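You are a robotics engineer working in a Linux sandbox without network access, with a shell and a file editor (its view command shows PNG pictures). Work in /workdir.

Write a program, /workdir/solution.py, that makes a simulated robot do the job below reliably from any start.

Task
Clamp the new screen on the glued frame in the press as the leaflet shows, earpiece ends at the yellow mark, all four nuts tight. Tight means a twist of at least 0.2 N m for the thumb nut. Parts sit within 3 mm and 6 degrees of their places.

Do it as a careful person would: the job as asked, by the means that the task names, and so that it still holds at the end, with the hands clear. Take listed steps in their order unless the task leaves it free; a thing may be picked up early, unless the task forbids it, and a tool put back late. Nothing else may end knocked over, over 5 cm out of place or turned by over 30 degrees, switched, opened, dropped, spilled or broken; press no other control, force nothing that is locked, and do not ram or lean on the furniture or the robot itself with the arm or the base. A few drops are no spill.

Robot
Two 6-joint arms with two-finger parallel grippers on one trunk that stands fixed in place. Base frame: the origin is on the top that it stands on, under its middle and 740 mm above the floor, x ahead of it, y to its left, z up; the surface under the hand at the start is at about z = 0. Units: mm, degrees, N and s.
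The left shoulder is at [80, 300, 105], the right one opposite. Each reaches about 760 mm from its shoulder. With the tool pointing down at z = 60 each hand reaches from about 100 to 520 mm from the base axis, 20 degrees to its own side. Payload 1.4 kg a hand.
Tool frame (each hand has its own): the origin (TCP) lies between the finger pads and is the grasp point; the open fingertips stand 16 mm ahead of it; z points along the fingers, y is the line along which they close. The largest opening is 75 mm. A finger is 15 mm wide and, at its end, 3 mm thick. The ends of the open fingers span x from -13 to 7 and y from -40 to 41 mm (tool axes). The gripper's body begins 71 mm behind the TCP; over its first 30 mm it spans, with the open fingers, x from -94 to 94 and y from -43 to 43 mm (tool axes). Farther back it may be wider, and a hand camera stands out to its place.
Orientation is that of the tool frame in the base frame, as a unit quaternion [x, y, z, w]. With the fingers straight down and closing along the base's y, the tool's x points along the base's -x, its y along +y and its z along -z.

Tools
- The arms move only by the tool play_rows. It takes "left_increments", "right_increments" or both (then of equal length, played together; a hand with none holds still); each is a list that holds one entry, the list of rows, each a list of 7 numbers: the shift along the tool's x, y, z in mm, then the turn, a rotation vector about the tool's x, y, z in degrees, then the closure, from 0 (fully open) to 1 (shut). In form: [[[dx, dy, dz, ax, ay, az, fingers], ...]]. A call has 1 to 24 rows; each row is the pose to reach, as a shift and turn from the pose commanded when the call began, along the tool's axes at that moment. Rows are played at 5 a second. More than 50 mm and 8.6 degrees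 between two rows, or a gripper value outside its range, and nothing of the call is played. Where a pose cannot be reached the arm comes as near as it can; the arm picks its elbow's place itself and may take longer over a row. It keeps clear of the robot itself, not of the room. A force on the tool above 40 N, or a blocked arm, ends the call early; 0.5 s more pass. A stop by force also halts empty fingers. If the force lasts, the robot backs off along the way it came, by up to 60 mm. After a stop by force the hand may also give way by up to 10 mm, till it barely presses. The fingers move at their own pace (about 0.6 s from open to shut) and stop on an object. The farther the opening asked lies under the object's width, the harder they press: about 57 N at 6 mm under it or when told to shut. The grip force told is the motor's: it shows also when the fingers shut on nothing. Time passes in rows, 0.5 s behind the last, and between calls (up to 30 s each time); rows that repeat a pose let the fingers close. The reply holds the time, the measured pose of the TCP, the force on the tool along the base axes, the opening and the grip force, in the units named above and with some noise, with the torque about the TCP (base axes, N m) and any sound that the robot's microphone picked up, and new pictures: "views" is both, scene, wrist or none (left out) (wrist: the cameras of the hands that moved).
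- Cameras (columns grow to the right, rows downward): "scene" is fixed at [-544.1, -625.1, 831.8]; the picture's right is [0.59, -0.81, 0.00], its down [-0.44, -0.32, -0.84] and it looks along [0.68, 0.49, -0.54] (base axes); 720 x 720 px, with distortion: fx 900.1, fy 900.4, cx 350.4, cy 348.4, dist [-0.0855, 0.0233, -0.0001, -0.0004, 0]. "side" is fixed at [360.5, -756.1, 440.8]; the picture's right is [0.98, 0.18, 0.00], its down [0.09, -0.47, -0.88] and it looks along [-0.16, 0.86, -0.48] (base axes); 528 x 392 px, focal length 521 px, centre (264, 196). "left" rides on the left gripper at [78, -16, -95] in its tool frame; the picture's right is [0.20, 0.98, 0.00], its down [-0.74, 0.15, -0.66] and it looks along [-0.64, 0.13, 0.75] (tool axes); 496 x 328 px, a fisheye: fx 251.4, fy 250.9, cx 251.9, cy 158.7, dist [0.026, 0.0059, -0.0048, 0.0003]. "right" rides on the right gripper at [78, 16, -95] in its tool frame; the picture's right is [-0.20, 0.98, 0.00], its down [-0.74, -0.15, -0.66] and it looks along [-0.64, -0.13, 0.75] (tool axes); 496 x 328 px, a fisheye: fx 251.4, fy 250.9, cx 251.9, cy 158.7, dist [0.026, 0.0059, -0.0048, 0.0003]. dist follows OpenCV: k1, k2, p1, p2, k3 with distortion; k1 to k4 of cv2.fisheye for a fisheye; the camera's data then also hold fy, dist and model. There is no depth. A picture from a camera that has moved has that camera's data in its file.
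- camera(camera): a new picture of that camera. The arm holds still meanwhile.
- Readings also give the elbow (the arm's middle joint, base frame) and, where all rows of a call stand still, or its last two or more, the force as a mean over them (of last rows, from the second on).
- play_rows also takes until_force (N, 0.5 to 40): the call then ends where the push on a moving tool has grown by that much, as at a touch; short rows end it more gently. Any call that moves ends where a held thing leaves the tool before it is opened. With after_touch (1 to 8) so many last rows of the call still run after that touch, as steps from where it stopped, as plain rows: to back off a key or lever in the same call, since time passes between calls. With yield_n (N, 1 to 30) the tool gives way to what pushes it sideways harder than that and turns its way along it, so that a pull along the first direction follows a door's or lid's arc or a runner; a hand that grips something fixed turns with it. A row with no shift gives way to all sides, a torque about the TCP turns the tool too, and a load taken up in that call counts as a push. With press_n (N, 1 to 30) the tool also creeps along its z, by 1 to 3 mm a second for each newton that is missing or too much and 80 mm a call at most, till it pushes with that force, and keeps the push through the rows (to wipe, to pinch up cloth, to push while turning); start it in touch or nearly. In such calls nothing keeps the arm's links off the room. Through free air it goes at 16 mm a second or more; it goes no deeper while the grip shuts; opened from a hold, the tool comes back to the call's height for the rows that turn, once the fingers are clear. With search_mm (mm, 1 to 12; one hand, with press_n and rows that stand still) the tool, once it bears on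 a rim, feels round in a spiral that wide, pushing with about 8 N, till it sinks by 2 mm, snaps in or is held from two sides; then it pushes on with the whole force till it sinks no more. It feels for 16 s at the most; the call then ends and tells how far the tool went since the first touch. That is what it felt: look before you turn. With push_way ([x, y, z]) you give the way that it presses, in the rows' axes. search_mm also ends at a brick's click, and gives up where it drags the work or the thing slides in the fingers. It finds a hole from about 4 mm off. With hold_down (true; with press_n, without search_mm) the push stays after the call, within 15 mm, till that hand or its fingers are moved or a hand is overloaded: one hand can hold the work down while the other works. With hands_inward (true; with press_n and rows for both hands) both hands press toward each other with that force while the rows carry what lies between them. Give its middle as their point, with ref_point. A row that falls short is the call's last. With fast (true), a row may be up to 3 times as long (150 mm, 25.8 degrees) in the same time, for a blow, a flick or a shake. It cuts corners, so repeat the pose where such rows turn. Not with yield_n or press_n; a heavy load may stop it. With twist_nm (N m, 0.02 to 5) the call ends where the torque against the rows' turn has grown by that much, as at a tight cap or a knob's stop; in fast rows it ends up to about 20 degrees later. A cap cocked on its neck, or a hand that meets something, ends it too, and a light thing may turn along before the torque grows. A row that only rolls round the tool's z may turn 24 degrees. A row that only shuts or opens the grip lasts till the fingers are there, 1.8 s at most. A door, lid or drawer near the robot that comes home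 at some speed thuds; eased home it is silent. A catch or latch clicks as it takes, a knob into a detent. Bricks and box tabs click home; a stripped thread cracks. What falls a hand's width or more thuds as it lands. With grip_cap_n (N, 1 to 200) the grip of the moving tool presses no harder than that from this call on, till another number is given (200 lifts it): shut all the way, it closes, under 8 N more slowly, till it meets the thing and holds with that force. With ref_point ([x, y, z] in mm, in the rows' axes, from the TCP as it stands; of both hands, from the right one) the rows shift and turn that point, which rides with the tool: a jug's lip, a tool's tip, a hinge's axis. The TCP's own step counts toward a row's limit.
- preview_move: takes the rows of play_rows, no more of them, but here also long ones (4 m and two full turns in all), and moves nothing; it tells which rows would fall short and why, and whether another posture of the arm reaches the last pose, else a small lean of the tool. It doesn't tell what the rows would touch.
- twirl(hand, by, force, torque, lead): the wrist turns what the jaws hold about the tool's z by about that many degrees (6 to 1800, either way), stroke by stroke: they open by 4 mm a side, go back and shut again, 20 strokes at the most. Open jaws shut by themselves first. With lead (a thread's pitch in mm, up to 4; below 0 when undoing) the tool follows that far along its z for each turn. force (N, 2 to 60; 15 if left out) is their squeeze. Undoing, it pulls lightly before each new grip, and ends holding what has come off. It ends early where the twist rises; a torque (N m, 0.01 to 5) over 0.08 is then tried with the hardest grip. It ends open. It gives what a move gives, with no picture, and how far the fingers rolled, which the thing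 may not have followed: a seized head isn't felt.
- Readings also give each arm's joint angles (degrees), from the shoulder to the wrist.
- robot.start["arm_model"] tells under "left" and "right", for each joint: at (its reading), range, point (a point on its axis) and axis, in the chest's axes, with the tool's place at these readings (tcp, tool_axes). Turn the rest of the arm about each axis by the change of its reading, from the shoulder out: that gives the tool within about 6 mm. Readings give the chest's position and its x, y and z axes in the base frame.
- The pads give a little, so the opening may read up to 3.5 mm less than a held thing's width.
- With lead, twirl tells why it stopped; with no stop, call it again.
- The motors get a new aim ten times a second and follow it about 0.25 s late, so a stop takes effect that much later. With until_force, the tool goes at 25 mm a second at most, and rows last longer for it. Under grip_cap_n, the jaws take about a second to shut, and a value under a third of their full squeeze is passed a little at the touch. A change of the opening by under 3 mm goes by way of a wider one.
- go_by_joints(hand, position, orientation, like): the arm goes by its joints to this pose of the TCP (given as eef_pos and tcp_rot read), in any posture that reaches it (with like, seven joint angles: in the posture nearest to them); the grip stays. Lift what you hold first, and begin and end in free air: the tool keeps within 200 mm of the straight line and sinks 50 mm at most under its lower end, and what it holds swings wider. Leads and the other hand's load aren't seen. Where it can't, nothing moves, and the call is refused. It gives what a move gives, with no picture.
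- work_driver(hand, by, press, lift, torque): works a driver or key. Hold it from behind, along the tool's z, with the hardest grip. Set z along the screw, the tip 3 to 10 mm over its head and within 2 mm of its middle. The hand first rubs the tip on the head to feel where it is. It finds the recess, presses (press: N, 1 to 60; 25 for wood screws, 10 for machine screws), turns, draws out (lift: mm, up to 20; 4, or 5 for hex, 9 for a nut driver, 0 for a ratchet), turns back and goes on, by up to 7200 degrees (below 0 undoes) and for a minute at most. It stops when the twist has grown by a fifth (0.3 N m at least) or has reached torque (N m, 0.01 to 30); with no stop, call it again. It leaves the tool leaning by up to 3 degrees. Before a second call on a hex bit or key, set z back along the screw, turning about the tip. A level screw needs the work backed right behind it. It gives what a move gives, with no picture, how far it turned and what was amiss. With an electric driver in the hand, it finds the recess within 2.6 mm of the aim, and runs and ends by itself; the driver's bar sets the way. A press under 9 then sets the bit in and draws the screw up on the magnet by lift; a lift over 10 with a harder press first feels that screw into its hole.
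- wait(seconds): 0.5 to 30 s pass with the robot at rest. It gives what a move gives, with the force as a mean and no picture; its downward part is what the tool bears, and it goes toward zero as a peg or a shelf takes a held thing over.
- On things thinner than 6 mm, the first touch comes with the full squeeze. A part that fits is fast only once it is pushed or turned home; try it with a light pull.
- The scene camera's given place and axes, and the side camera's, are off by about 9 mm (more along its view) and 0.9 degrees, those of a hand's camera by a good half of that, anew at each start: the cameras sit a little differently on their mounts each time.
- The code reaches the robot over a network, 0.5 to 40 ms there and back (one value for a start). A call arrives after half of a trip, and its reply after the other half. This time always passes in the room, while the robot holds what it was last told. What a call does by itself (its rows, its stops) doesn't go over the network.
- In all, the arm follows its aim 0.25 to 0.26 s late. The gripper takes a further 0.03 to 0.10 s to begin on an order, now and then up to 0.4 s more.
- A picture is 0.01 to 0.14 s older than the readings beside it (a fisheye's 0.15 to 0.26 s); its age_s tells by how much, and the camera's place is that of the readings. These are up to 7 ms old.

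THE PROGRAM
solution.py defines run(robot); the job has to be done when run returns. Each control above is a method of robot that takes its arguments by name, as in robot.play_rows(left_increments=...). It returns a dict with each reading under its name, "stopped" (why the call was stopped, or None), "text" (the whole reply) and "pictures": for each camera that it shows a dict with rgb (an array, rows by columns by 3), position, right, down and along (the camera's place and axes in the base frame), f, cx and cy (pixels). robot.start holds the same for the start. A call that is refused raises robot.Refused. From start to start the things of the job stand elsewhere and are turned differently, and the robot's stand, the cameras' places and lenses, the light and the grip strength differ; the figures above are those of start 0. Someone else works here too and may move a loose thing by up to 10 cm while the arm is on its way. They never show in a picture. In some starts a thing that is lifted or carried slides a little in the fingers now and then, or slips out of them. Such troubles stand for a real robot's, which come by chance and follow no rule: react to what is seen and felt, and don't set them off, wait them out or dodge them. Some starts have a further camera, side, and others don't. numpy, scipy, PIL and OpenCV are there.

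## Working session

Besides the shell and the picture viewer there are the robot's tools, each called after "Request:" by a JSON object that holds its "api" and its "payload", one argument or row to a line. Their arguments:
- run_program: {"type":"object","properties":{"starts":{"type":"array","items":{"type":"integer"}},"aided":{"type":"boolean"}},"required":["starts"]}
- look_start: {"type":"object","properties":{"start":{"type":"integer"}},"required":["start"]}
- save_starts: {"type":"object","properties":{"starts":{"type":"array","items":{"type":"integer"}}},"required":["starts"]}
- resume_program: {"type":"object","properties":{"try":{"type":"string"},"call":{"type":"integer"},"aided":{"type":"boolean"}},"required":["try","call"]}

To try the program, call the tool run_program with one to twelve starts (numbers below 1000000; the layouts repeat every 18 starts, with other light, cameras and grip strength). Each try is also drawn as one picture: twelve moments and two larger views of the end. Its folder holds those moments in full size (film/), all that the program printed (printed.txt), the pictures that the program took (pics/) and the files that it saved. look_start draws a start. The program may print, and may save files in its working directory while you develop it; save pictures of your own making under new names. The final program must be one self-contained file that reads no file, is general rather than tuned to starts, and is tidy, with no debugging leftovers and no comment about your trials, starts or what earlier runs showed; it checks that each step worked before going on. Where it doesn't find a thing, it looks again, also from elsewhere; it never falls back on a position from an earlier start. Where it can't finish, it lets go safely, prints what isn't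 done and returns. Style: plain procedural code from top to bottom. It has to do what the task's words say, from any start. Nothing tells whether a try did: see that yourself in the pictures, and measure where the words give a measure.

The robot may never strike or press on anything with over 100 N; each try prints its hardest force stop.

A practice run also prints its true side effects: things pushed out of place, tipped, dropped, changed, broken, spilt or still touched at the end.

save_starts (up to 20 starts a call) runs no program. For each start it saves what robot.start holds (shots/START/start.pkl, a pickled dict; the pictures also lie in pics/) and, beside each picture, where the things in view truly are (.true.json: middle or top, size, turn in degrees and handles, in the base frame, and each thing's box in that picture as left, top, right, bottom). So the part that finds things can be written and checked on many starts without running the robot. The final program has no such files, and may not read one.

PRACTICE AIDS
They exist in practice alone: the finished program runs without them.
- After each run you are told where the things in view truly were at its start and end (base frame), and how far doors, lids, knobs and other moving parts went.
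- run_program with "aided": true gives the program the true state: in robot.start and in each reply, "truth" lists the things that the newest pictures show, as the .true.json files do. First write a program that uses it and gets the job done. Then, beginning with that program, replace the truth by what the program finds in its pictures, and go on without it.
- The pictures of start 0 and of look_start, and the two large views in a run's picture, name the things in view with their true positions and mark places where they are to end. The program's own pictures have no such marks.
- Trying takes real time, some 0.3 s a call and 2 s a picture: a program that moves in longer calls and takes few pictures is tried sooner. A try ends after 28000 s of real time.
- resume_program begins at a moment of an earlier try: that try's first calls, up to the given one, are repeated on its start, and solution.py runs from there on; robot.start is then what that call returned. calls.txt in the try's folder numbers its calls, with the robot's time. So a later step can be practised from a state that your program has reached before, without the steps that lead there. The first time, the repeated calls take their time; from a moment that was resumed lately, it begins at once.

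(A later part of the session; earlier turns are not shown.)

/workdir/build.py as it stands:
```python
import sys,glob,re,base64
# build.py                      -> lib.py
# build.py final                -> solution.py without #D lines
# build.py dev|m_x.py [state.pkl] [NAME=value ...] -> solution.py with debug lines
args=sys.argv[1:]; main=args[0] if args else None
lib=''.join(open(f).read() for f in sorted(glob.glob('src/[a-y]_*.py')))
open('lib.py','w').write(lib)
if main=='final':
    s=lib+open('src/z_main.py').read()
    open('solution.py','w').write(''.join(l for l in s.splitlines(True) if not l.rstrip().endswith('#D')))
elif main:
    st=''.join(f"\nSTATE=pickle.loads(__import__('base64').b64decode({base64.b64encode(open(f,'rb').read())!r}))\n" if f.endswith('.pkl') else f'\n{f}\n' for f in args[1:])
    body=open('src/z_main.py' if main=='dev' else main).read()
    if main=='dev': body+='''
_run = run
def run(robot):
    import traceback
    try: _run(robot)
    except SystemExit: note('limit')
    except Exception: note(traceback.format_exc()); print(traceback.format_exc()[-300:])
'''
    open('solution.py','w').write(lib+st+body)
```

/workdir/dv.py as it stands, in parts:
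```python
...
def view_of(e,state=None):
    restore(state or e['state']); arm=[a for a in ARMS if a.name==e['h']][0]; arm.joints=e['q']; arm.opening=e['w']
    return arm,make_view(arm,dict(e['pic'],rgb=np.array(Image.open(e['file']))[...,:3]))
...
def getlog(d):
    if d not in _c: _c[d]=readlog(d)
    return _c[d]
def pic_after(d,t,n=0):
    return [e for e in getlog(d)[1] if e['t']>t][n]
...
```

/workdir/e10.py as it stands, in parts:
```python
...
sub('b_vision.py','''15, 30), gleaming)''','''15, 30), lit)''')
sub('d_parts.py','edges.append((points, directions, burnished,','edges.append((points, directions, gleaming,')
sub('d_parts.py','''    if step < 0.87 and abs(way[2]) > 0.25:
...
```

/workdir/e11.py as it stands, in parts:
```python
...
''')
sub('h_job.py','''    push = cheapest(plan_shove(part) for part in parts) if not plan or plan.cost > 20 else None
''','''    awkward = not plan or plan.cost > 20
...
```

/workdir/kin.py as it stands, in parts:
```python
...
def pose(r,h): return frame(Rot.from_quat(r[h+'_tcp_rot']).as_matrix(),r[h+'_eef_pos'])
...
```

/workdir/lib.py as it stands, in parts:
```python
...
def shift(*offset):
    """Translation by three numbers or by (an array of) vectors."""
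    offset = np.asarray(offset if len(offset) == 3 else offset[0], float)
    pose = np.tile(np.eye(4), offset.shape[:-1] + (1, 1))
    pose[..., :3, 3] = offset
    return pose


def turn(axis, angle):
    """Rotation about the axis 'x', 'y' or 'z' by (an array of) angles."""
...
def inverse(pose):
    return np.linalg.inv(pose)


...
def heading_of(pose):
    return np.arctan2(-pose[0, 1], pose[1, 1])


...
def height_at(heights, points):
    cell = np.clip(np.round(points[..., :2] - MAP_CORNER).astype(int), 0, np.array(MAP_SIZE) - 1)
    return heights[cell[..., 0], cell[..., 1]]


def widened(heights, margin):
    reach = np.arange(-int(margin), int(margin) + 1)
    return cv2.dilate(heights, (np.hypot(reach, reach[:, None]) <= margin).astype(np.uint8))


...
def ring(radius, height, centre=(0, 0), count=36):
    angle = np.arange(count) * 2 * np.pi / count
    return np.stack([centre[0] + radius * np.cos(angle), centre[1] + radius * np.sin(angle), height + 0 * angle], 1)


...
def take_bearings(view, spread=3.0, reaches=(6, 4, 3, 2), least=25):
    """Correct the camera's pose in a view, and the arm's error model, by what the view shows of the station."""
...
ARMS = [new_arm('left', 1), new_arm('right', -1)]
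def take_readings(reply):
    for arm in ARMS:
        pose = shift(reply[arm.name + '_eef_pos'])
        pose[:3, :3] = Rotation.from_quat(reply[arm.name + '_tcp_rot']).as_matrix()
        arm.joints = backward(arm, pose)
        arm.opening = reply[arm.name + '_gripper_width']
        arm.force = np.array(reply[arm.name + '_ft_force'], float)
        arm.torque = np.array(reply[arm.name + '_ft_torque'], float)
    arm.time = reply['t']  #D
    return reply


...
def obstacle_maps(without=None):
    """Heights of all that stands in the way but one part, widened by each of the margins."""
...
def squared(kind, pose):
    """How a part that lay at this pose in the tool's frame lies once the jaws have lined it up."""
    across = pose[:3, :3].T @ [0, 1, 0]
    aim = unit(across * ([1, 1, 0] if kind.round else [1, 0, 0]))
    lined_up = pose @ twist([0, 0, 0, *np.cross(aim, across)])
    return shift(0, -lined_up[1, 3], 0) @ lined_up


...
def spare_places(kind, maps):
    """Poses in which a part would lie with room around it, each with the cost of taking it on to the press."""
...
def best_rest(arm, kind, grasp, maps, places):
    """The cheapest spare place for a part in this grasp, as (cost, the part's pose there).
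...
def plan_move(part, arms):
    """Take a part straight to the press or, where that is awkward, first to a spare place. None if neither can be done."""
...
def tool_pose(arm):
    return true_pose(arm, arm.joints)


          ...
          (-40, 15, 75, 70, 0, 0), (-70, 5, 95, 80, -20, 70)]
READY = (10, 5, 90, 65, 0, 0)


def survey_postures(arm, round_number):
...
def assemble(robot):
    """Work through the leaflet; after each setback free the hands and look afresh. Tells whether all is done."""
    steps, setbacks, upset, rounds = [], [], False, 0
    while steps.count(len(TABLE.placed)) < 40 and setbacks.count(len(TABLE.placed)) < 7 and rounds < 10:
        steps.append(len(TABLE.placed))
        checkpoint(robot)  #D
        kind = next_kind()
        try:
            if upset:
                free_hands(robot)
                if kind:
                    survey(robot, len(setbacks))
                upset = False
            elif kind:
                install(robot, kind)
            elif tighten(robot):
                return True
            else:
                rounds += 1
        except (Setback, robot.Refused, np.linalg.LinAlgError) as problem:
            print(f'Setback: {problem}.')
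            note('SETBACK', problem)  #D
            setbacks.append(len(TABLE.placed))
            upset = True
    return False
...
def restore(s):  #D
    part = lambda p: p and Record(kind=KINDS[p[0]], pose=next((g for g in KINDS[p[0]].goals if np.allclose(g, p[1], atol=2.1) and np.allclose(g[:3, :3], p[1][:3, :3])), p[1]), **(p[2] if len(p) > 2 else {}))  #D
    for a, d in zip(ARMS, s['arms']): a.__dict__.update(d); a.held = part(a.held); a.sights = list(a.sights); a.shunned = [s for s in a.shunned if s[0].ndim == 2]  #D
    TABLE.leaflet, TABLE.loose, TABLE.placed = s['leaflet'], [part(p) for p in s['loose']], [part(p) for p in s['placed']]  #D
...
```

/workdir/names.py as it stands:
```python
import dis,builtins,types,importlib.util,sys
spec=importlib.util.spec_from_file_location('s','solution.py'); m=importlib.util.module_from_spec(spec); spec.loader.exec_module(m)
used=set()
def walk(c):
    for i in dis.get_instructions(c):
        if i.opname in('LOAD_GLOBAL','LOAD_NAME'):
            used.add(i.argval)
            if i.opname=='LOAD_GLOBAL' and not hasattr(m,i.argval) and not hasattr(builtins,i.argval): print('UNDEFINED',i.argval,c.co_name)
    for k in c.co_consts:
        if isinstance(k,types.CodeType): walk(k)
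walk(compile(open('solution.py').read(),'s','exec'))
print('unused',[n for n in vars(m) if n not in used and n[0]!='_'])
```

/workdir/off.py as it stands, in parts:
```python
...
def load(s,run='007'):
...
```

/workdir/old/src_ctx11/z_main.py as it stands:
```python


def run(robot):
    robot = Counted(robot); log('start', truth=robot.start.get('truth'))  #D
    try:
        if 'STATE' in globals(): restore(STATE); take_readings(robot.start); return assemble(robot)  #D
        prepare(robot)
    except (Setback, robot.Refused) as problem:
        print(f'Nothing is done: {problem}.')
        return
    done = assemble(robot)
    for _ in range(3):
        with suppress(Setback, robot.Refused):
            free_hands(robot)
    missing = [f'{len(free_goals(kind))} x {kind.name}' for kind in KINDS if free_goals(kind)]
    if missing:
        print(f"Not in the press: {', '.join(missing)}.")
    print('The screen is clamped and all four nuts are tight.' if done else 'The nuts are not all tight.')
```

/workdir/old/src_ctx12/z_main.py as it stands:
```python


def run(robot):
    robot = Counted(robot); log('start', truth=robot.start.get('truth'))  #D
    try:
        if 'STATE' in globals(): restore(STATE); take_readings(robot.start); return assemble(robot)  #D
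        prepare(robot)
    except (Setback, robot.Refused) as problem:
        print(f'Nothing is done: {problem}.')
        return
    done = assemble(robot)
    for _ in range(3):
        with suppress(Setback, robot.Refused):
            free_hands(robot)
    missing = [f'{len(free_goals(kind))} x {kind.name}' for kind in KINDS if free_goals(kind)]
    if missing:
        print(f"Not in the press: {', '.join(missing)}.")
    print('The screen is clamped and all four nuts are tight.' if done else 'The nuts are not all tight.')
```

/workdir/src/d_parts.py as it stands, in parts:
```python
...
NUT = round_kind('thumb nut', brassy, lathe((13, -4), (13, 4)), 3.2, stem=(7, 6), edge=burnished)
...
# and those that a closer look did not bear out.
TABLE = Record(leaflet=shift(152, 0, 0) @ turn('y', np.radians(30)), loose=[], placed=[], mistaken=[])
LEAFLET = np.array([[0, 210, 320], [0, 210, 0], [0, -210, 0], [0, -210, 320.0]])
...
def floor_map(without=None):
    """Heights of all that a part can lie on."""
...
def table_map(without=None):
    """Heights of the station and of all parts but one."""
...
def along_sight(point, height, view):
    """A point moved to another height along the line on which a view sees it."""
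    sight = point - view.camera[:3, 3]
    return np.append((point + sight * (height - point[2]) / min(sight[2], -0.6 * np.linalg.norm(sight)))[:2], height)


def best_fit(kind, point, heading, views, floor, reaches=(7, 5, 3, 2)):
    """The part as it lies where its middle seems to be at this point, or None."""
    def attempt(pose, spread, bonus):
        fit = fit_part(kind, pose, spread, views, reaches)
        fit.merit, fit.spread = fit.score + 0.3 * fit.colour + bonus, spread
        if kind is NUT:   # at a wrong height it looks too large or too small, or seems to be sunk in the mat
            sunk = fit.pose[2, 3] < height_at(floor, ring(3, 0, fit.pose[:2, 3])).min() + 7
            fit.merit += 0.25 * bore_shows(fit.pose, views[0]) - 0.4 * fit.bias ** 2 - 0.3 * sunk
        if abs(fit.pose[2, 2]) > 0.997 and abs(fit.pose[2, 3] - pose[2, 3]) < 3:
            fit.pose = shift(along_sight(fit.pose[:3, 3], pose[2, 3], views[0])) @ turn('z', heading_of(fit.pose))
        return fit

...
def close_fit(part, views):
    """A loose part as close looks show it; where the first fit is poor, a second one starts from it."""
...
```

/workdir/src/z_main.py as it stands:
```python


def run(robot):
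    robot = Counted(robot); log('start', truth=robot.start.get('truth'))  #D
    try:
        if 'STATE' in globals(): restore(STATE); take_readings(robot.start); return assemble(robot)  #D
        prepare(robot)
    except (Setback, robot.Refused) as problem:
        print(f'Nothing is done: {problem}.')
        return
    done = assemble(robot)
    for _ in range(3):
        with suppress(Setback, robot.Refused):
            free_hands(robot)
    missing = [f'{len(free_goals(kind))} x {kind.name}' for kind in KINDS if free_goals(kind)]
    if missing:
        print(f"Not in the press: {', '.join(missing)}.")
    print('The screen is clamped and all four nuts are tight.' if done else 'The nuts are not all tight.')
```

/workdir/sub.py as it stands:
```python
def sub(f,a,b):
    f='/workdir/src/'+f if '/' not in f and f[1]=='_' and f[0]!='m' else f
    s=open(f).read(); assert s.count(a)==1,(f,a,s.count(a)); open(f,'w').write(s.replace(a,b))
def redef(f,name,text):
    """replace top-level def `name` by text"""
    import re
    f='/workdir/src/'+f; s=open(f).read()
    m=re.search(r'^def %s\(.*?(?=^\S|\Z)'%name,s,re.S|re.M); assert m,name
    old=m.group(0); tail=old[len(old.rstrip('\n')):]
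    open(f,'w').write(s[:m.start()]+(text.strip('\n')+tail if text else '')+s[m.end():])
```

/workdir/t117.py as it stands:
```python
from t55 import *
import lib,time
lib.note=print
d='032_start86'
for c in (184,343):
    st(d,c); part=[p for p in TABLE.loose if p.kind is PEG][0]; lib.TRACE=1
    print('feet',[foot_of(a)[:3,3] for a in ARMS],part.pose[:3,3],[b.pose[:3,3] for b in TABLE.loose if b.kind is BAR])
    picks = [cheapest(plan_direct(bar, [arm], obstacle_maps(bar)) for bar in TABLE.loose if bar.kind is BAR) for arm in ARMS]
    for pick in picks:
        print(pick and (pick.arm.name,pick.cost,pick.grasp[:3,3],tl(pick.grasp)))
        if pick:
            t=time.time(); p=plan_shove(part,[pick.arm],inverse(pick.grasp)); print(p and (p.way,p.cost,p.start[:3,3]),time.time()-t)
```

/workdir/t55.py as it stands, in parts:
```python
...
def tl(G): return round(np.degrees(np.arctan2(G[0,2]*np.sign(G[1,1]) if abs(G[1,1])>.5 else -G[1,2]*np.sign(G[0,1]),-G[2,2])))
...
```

```bash
cd /workdir && python - <<'E'
from sub import *
sub('c_motion.py',"    arm.time = reply['t']  #D\n","    TABLE.time = reply['t']\n")
sub('d_parts.py',"loose=[], placed=[], mistaken=[])","loose=[], placed=[], mistaken=[], time=0.0)")
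sub('h_job.py',"READY = (10, 5, 90, 65, 0, 0)\n","READY = (10, 5, 90, 65, 0, 0)\nPATIENCE = 4000   # s, after which no new step is begun\n")
sub('h_job.py',"""    steps, setbacks, upset, rounds = [], [], False, 0
    while steps.count(len(TABLE.placed)) < 40 and setbacks.count(len(TABLE.placed)) < 7 and rounds < 10:
""","""    steps, setbacks, upset, rounds = [], [], False, 0
    while steps.count(len(TABLE.placed)) < 40 and setbacks.count(len(TABLE.placed)) < 7 and rounds < 10 and TABLE.time < PATIENCE:
""")
sub('h_job.py',"except (Setback, robot.Refused, np.linalg.LinAlgError) as problem:","except (Setback, robot.Refused, ValueError) as problem:")
E
grep -n "\.time\b" src/*.py | grep -v "time.time\|TABLE.time"; python build.py && python t117.py | grep -v "inf\] None" ; cat > t118.py <<'E'
from t55 import *
import lib
d='032_start42'; L,P=getlog(d)
for t in (1228,2897,4504,7148,1068,1111):
    e=pic_after(d,t); arm,v=view_of(e); tp=tool_pose(arm)[:3,3]
    part=min([p for p in TABLE.loose if p.kind is NUT],key=lambda p:np.linalg.norm(p.pose[:3,3]-tp))
    v.heights = widened(table_map(), 1.5); take_bearings(v); v.heights=widened(table_map(part),1.5)
    fit=close_fit(part,[v]); print(t,fit.pose[:3,3],fit.pose[2,2],fit.score,fit.merit)
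    part.pose=fit.pose
    if t<3000:
      for arms in ([arm],ARMS):
        p=plan_move(part,arms); print('   ',p and (p.arm.name,p.cost,p.direct,tl(p.grasp),p.pose[2,2]))
      if p and not p.direct:
        maps=obstacle_maps(part); c,pose=best_rest(p.arm,NUT,inverse(squared(NUT,inverse(p.grasp))),maps,spare_places(NUT,maps)); print('    rest',c,pose[:3,3],pose[:3,2])
E
python t118.py
```

```text
feet [array([-268.59,  248.48,   -3.93]), array([-286.81, -350.83,   -2.77])] [-233.61 -261.31   22.  ] [array([-188.58,  202.52,    5.  ]), array([-31.14, 297.25,  13.  ])]
('left', np.float64(0.7591308641975307), array([ -0.  , -10.59,  13.55]), 7)
[ 0.51 -0.86  0.  ] 12 [5.07] ('right', np.float64(25.392513593492346))
(array([ 0.51, -0.86,  0.  ]), np.float64(40.16932164541136), array([-189.22, -205.39,   40.55])) 0.22028017044067383
('right', np.float64(13.853709622613465), array([-0.  , 10.49, 13.71]), 28)
[-0.18  0.98  0.  ] 12 [23.38] ('right', np.float64(22.002589707025347))
[-0.17 -0.99  0.  ] 12 [2.88] None
[ 0.18 -0.98  0.  ] 12 [5.4] None
[ 0.51 -0.86  0.  ] 12 [16.55] ('right', np.float64(25.392513593492346))
(array([ 0.51, -0.86,  0.  ]), np.float64(45.90798429137498), array([-189.3 , -205.44,   40.71])) 0.525904655456543
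feet [array([-268.91,  248.85,   -4.18]), array([-287.2 , -350.85,   -2.96])] [-233.15 -261.56   22.  ] [array([-189.46,  200.88,    5.  ]), array([-263.2,   17.9,    5. ])]
('left', np.float64(3.1453721418305385), array([-0.  , 14.38, 13.  ]), 0)
[ 0.51 -0.86  0.  ] 12 [2.53] ('right', np.float64(24.45126671595644))
(array([ 0.51, -0.86,  0.  ]), np.float64(37.95773956717376), array([-186.08, -203.22,   40.  ])) 0.21957659721374512
('right', np.float64(2.263060236556537), array([ -0.  , -13.51,  13.71]), 28)
[-0.19  0.98  0.  ] 12 [20.21] ('right', np.float64(22.182715799244217))
[-0.16 -0.99  0.  ] 12 [4.27] None
[ 0.19 -0.98  0.  ] 12 [6.91] None
[ 0.51 -0.86  0.  ] 12 [25.84] ('right', np.float64(24.45126671595644))
(array([-0.19,  0.98,  0.  ]), np.float64(44.52795255771555), array([-186.49, -278.93,   40.71])) 0.5414774417877197
1228 [-125.11  -92.93   18.  ] 1.0 0.6429317594946413 0.9301084396636597
    ('left', np.float64(0.13385571334974247), True, 7, np.float64(1.0))
    ('left', np.float64(0.13385571334974247), True, 7, np.float64(1.0))
2897 [-197.17    2.12   10.  ] 1.0 0.7311807139890862 1.0312553821997048
    ('left', np.float64(0.37045676181395376), True, 7, np.float64(1.0))
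    ('left', np.float64(0.37045676181395376), True, 7, np.float64(1.0))
4504 [-198.51    1.6    10.  ] 1.0 0.7420635597111672 1.0474374347252662
7148 [-199.86   82.46   10.  ] 1.0 0.7117420524216149 1.0456427281569083
1068 [ -95.19 -138.5    18.  ] 1.0 0.8698830798210424 1.489751385548695
    ('left', np.float64(0.23537556630219178), True, 7, np.float64(1.0))
    ('left', np.float64(0.23537556630219178), True, 7, np.float64(1.0))
1111 [-274.06 -241.68   10.  ] 1.0 0.8875960784721549 1.5054354588824643
    ('left', np.float64(0.4185249925381392), True, 7, np.float64(1.0))
    ('left', np.float64(0.4185249925381392), True, 7, np.float64(1.0))
```

```bash
cd /workdir && python - <<'E'
from sub import *
sub('d_parts.py',"sunk = fit.pose[2, 3] < height_at(floor, ring(3, 0, fit.pose[:2, 3])).min() + 7","sunk = fit.pose[2, 3] < height_at(floor, ring(3, 0, fit.pose[:2, 3])).min() + (7 if pose[2, 2] > -0.5 else 1)")
E
python build.py && (python t118.py &
cat > t119.py <<'E'
from t55 import *
import lib,glob
for d in ('032_start36','032_start44','032_start47','032_start51','032_start46','032_start59'):
    L,P=getlog(d); f=sorted(glob.glob(f'runs/{d}/state_*.pkl'),key=lambda s:int(s.split('_')[-1][:-4]))[0]; S=pickle.load(open(f,'rb'))
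    views=[]
    for e in [e for e in P if e['t']<100 and e['w']>60][:24]:
        arm,v=view_of(e,S); take_bearings(v) if False else None; views.append(v)
    restore(S); before=[(p.pose[:3,3].round().tolist(),round(p.pose[2,2],1)) for p in TABLE.loose if p.kind is NUT]
    floor=floor_map(); out=[]
    for p in [p for p in TABLE.loose if p.kind is NUT]:
        fit=best_fit(NUT,p.pose[:3,3],0,views,floor); out.append((fit.pose[:3,3].round().tolist(),round(fit.pose[2,2],1),round(fit.score,2)))
    print(d,before,'\n   ',out)
E
python t119.py; wait) | sed 's/np.float64//g'
```

```text
1228 [-122.62  -95.76   12.  ] 1.0 0.6739420514906908 1.2215616651812338
    ('left', (3.0397508403247175), True, 7, (1.0))
    ('left', (3.0397508403247175), True, 7, (1.0))
2897 [-200.62    0.3     4.  ] 1.0 0.7256581775105051 1.2745030693797068
    ('left', (3.4160776254825054), True, 7, (1.0))
    ('left', (3.4160776254825054), True, 7, (1.0))
4504 [-202.1    -0.39    4.  ] 1.0 0.7207949916090176 1.2701420593616817
7148 [-196.96   85.57    4.  ] 1.0 0.7387503773204657 1.2779477885793855
1068 [ -95.19 -138.5    18.  ] 1.0 0.8698830798210424 1.489751385548695
    ('left', (0.23537556630219178), True, 7, (1.0))
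    ('left', (0.23537556630219178), True, 7, (1.0))
1111 [-274.06 -241.68   10.  ] 1.0 0.8875960784721549 1.5054354588824643
    ('left', (0.4185249925381392), True, 7, (1.0))
    ('left', (0.4185249925381392), True, 7, (1.0))
032_start36 [([-217.0, -353.0, 10.0], (1.0)), ([-30.0, -195.0, 18.0], (1.0)), ([-203.0, -245.0, 10.0], (1.0)), ([-116.0, -123.0, 18.0], (1.0))] 
    [([-218.0, -354.0, 10.0], (1.0), (0.78)), ([-30.0, -195.0, 18.0], (1.0), (0.77)), ([-203.0, -246.0, 10.0], (1.0), (0.77)), ([-116.0, -123.0, 18.0], (1.0), (0.75))]
032_start44 [([-215.0, -225.0, 10.0], (1.0)), ([-63.0, -254.0, 18.0], (1.0)), ([-129.0, -130.0, 18.0], (1.0)), ([63.0, 538.0, 12.0], (0.7))] 
    [([-216.0, -225.0, 10.0], (1.0), (0.77)), ([-63.0, -254.0, 18.0], (1.0), (0.82)), ([-129.0, -130.0, 18.0], (1.0), (0.76)), ([64.0, 538.0, 12.0], (0.7), (0.52))]
032_start47 [([-192.0, -139.0, 10.0], (1.0)), ([-145.0, -210.0, 13.0], (0.7)), ([-70.0, -390.0, 10.0], (1.0)), ([-239.0, -322.0, 10.0], (1.0))] 
    [([-193.0, -139.0, 10.0], (1.0), (0.77)), ([-145.0, -210.0, 12.0], (0.7), (0.81)), ([-70.0, -390.0, 10.0], (1.0), (0.72)), ([-239.0, -322.0, 10.0], (1.0), (0.75))]
032_start51 [([-104.0, -180.0, 18.0], (1.0)), ([-194.0, -347.0, 10.0], (1.0)), ([-144.0, -365.0, 13.0], (1.0)), ([-145.0, -78.0, 12.0], (0.7))] 
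    [([-104.0, -180.0, 18.0], (1.0), (0.82)), ([-194.0, -348.0, 10.0], (1.0), (0.77)), ([-142.0, -366.0, 18.0], (1.0), (0.81)), ([-145.0, -78.0, 12.0], (0.7), (0.72))]
032_start46 [([-78.0, -376.0, 18.0], (1.0)), ([-233.0, -216.0, 10.0], (1.0)), ([-144.0, -146.0, 12.0], (0.7)), ([-151.0, -200.0, 13.0], (-0.0))] 
    [([-78.0, -379.0, 10.0], (1.0), (0.79)), ([-233.0, -216.0, 10.0], (1.0), (0.78)), ([-144.0, -146.0, 12.0], (0.7), (0.85)), ([-151.0, -200.0, 13.0], (-0.0), (0.72))]
032_start59 [([-33.0, -259.0, 18.0], (1.0)), ([-119.0, -234.0, 18.0], (1.0)), ([-213.0, -307.0, 10.0], (1.0)), ([-220.0, -212.0, 10.0], (1.0))] 
    [([-33.0, -258.0, 18.0], (1.0), (0.85)), ([-119.0, -234.0, 18.0], (1.0), (0.82)), ([-212.0, -308.0, 10.0], (1.0), (0.81)), ([-220.0, -212.0, 10.0], (1.0), (0.8))]
```

```bash
cd /workdir && python - <<'E'
from sub import *
sub('d_parts.py',"""            fit.pose = shift(along_sight(fit.pose[:3, 3], pose[2, 3], views[0])) @ turn('z', heading_of(fit.pose))
""","""            attitude = turn('z', heading_of(fit.pose)) @ turn('y', np.pi * (fit.pose[2, 2] < 0))
            fit.pose = shift(along_sight(fit.pose[:3, 3], pose[2, 3], views[0])) @ attitude
""")
E
cat >> t118.py <<'E'
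        part.pose=pose; p=plan_move(part,ARMS); print('    then',p and (p.arm.name,p.cost,p.direct,tl(p.grasp),p.pose[2,2]))
E
python build.py && time python t118.py | sed 's/np.float64//g'
```

```text
1228 [-122.62  -95.76   12.  ] -1.0 0.6739420514906908 1.2215616651812338
    ('left', (14.422382907187096), False, -129, (-1.0))
    ('left', (14.422382907187096), False, -129, (-1.0))
    rest 3.963982907187096 [-200.     81.06   13.  ] [ 0.    0.98 -0.17]
    then ('left', (4.389538260408089), True, 66, (-0.1736481776669303))
2897 [-200.62    0.3     4.  ] -1.0 0.7256581775105051 1.2745030693797068
    ('left', (15.427863246732384), False, -136, (-1.0))
    ('left', (15.427863246732384), False, -136, (-1.0))
    rest 5.854263246732385 [-200.     81.06   13.  ] [ 0.    0.98 -0.17]
    then ('left', (4.389817834537067), True, 66, (-0.1736481776669303))
4504 [-202.1    -0.39    4.  ] -1.0 0.7207949916090176 1.2701420593616817
7148 [-196.96   85.57    4.  ] -1.0 0.7387503773204657 1.2779477885793855
1068 [ -95.19 -138.5    18.  ] 1.0 0.8698830798210424 1.489751385548695
    ('left', (0.23537556630219178), True, 7, (1.0))
    ('left', (0.23537556630219178), True, 7, (1.0))
1111 [-274.06 -241.68   10.  ] 1.0 0.8875960784721549 1.5054354588824643
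    ('left', (0.4185249925381392), True, 7, (1.0))
    ('left', (0.4185249925381392), True, 7, (1.0))
real	0m52.251s
user	0m50.976s
sys	0m1.301s
```

```bash
cd /workdir && python build.py final && python names.py && cp solution.py old/final_ctx13a.py && wc solution.py && python build.py dev && python names.py
```

```text
unused ['run']
  2090  13973 105215 solution.py
UNDEFINED STATE run
unused []
```

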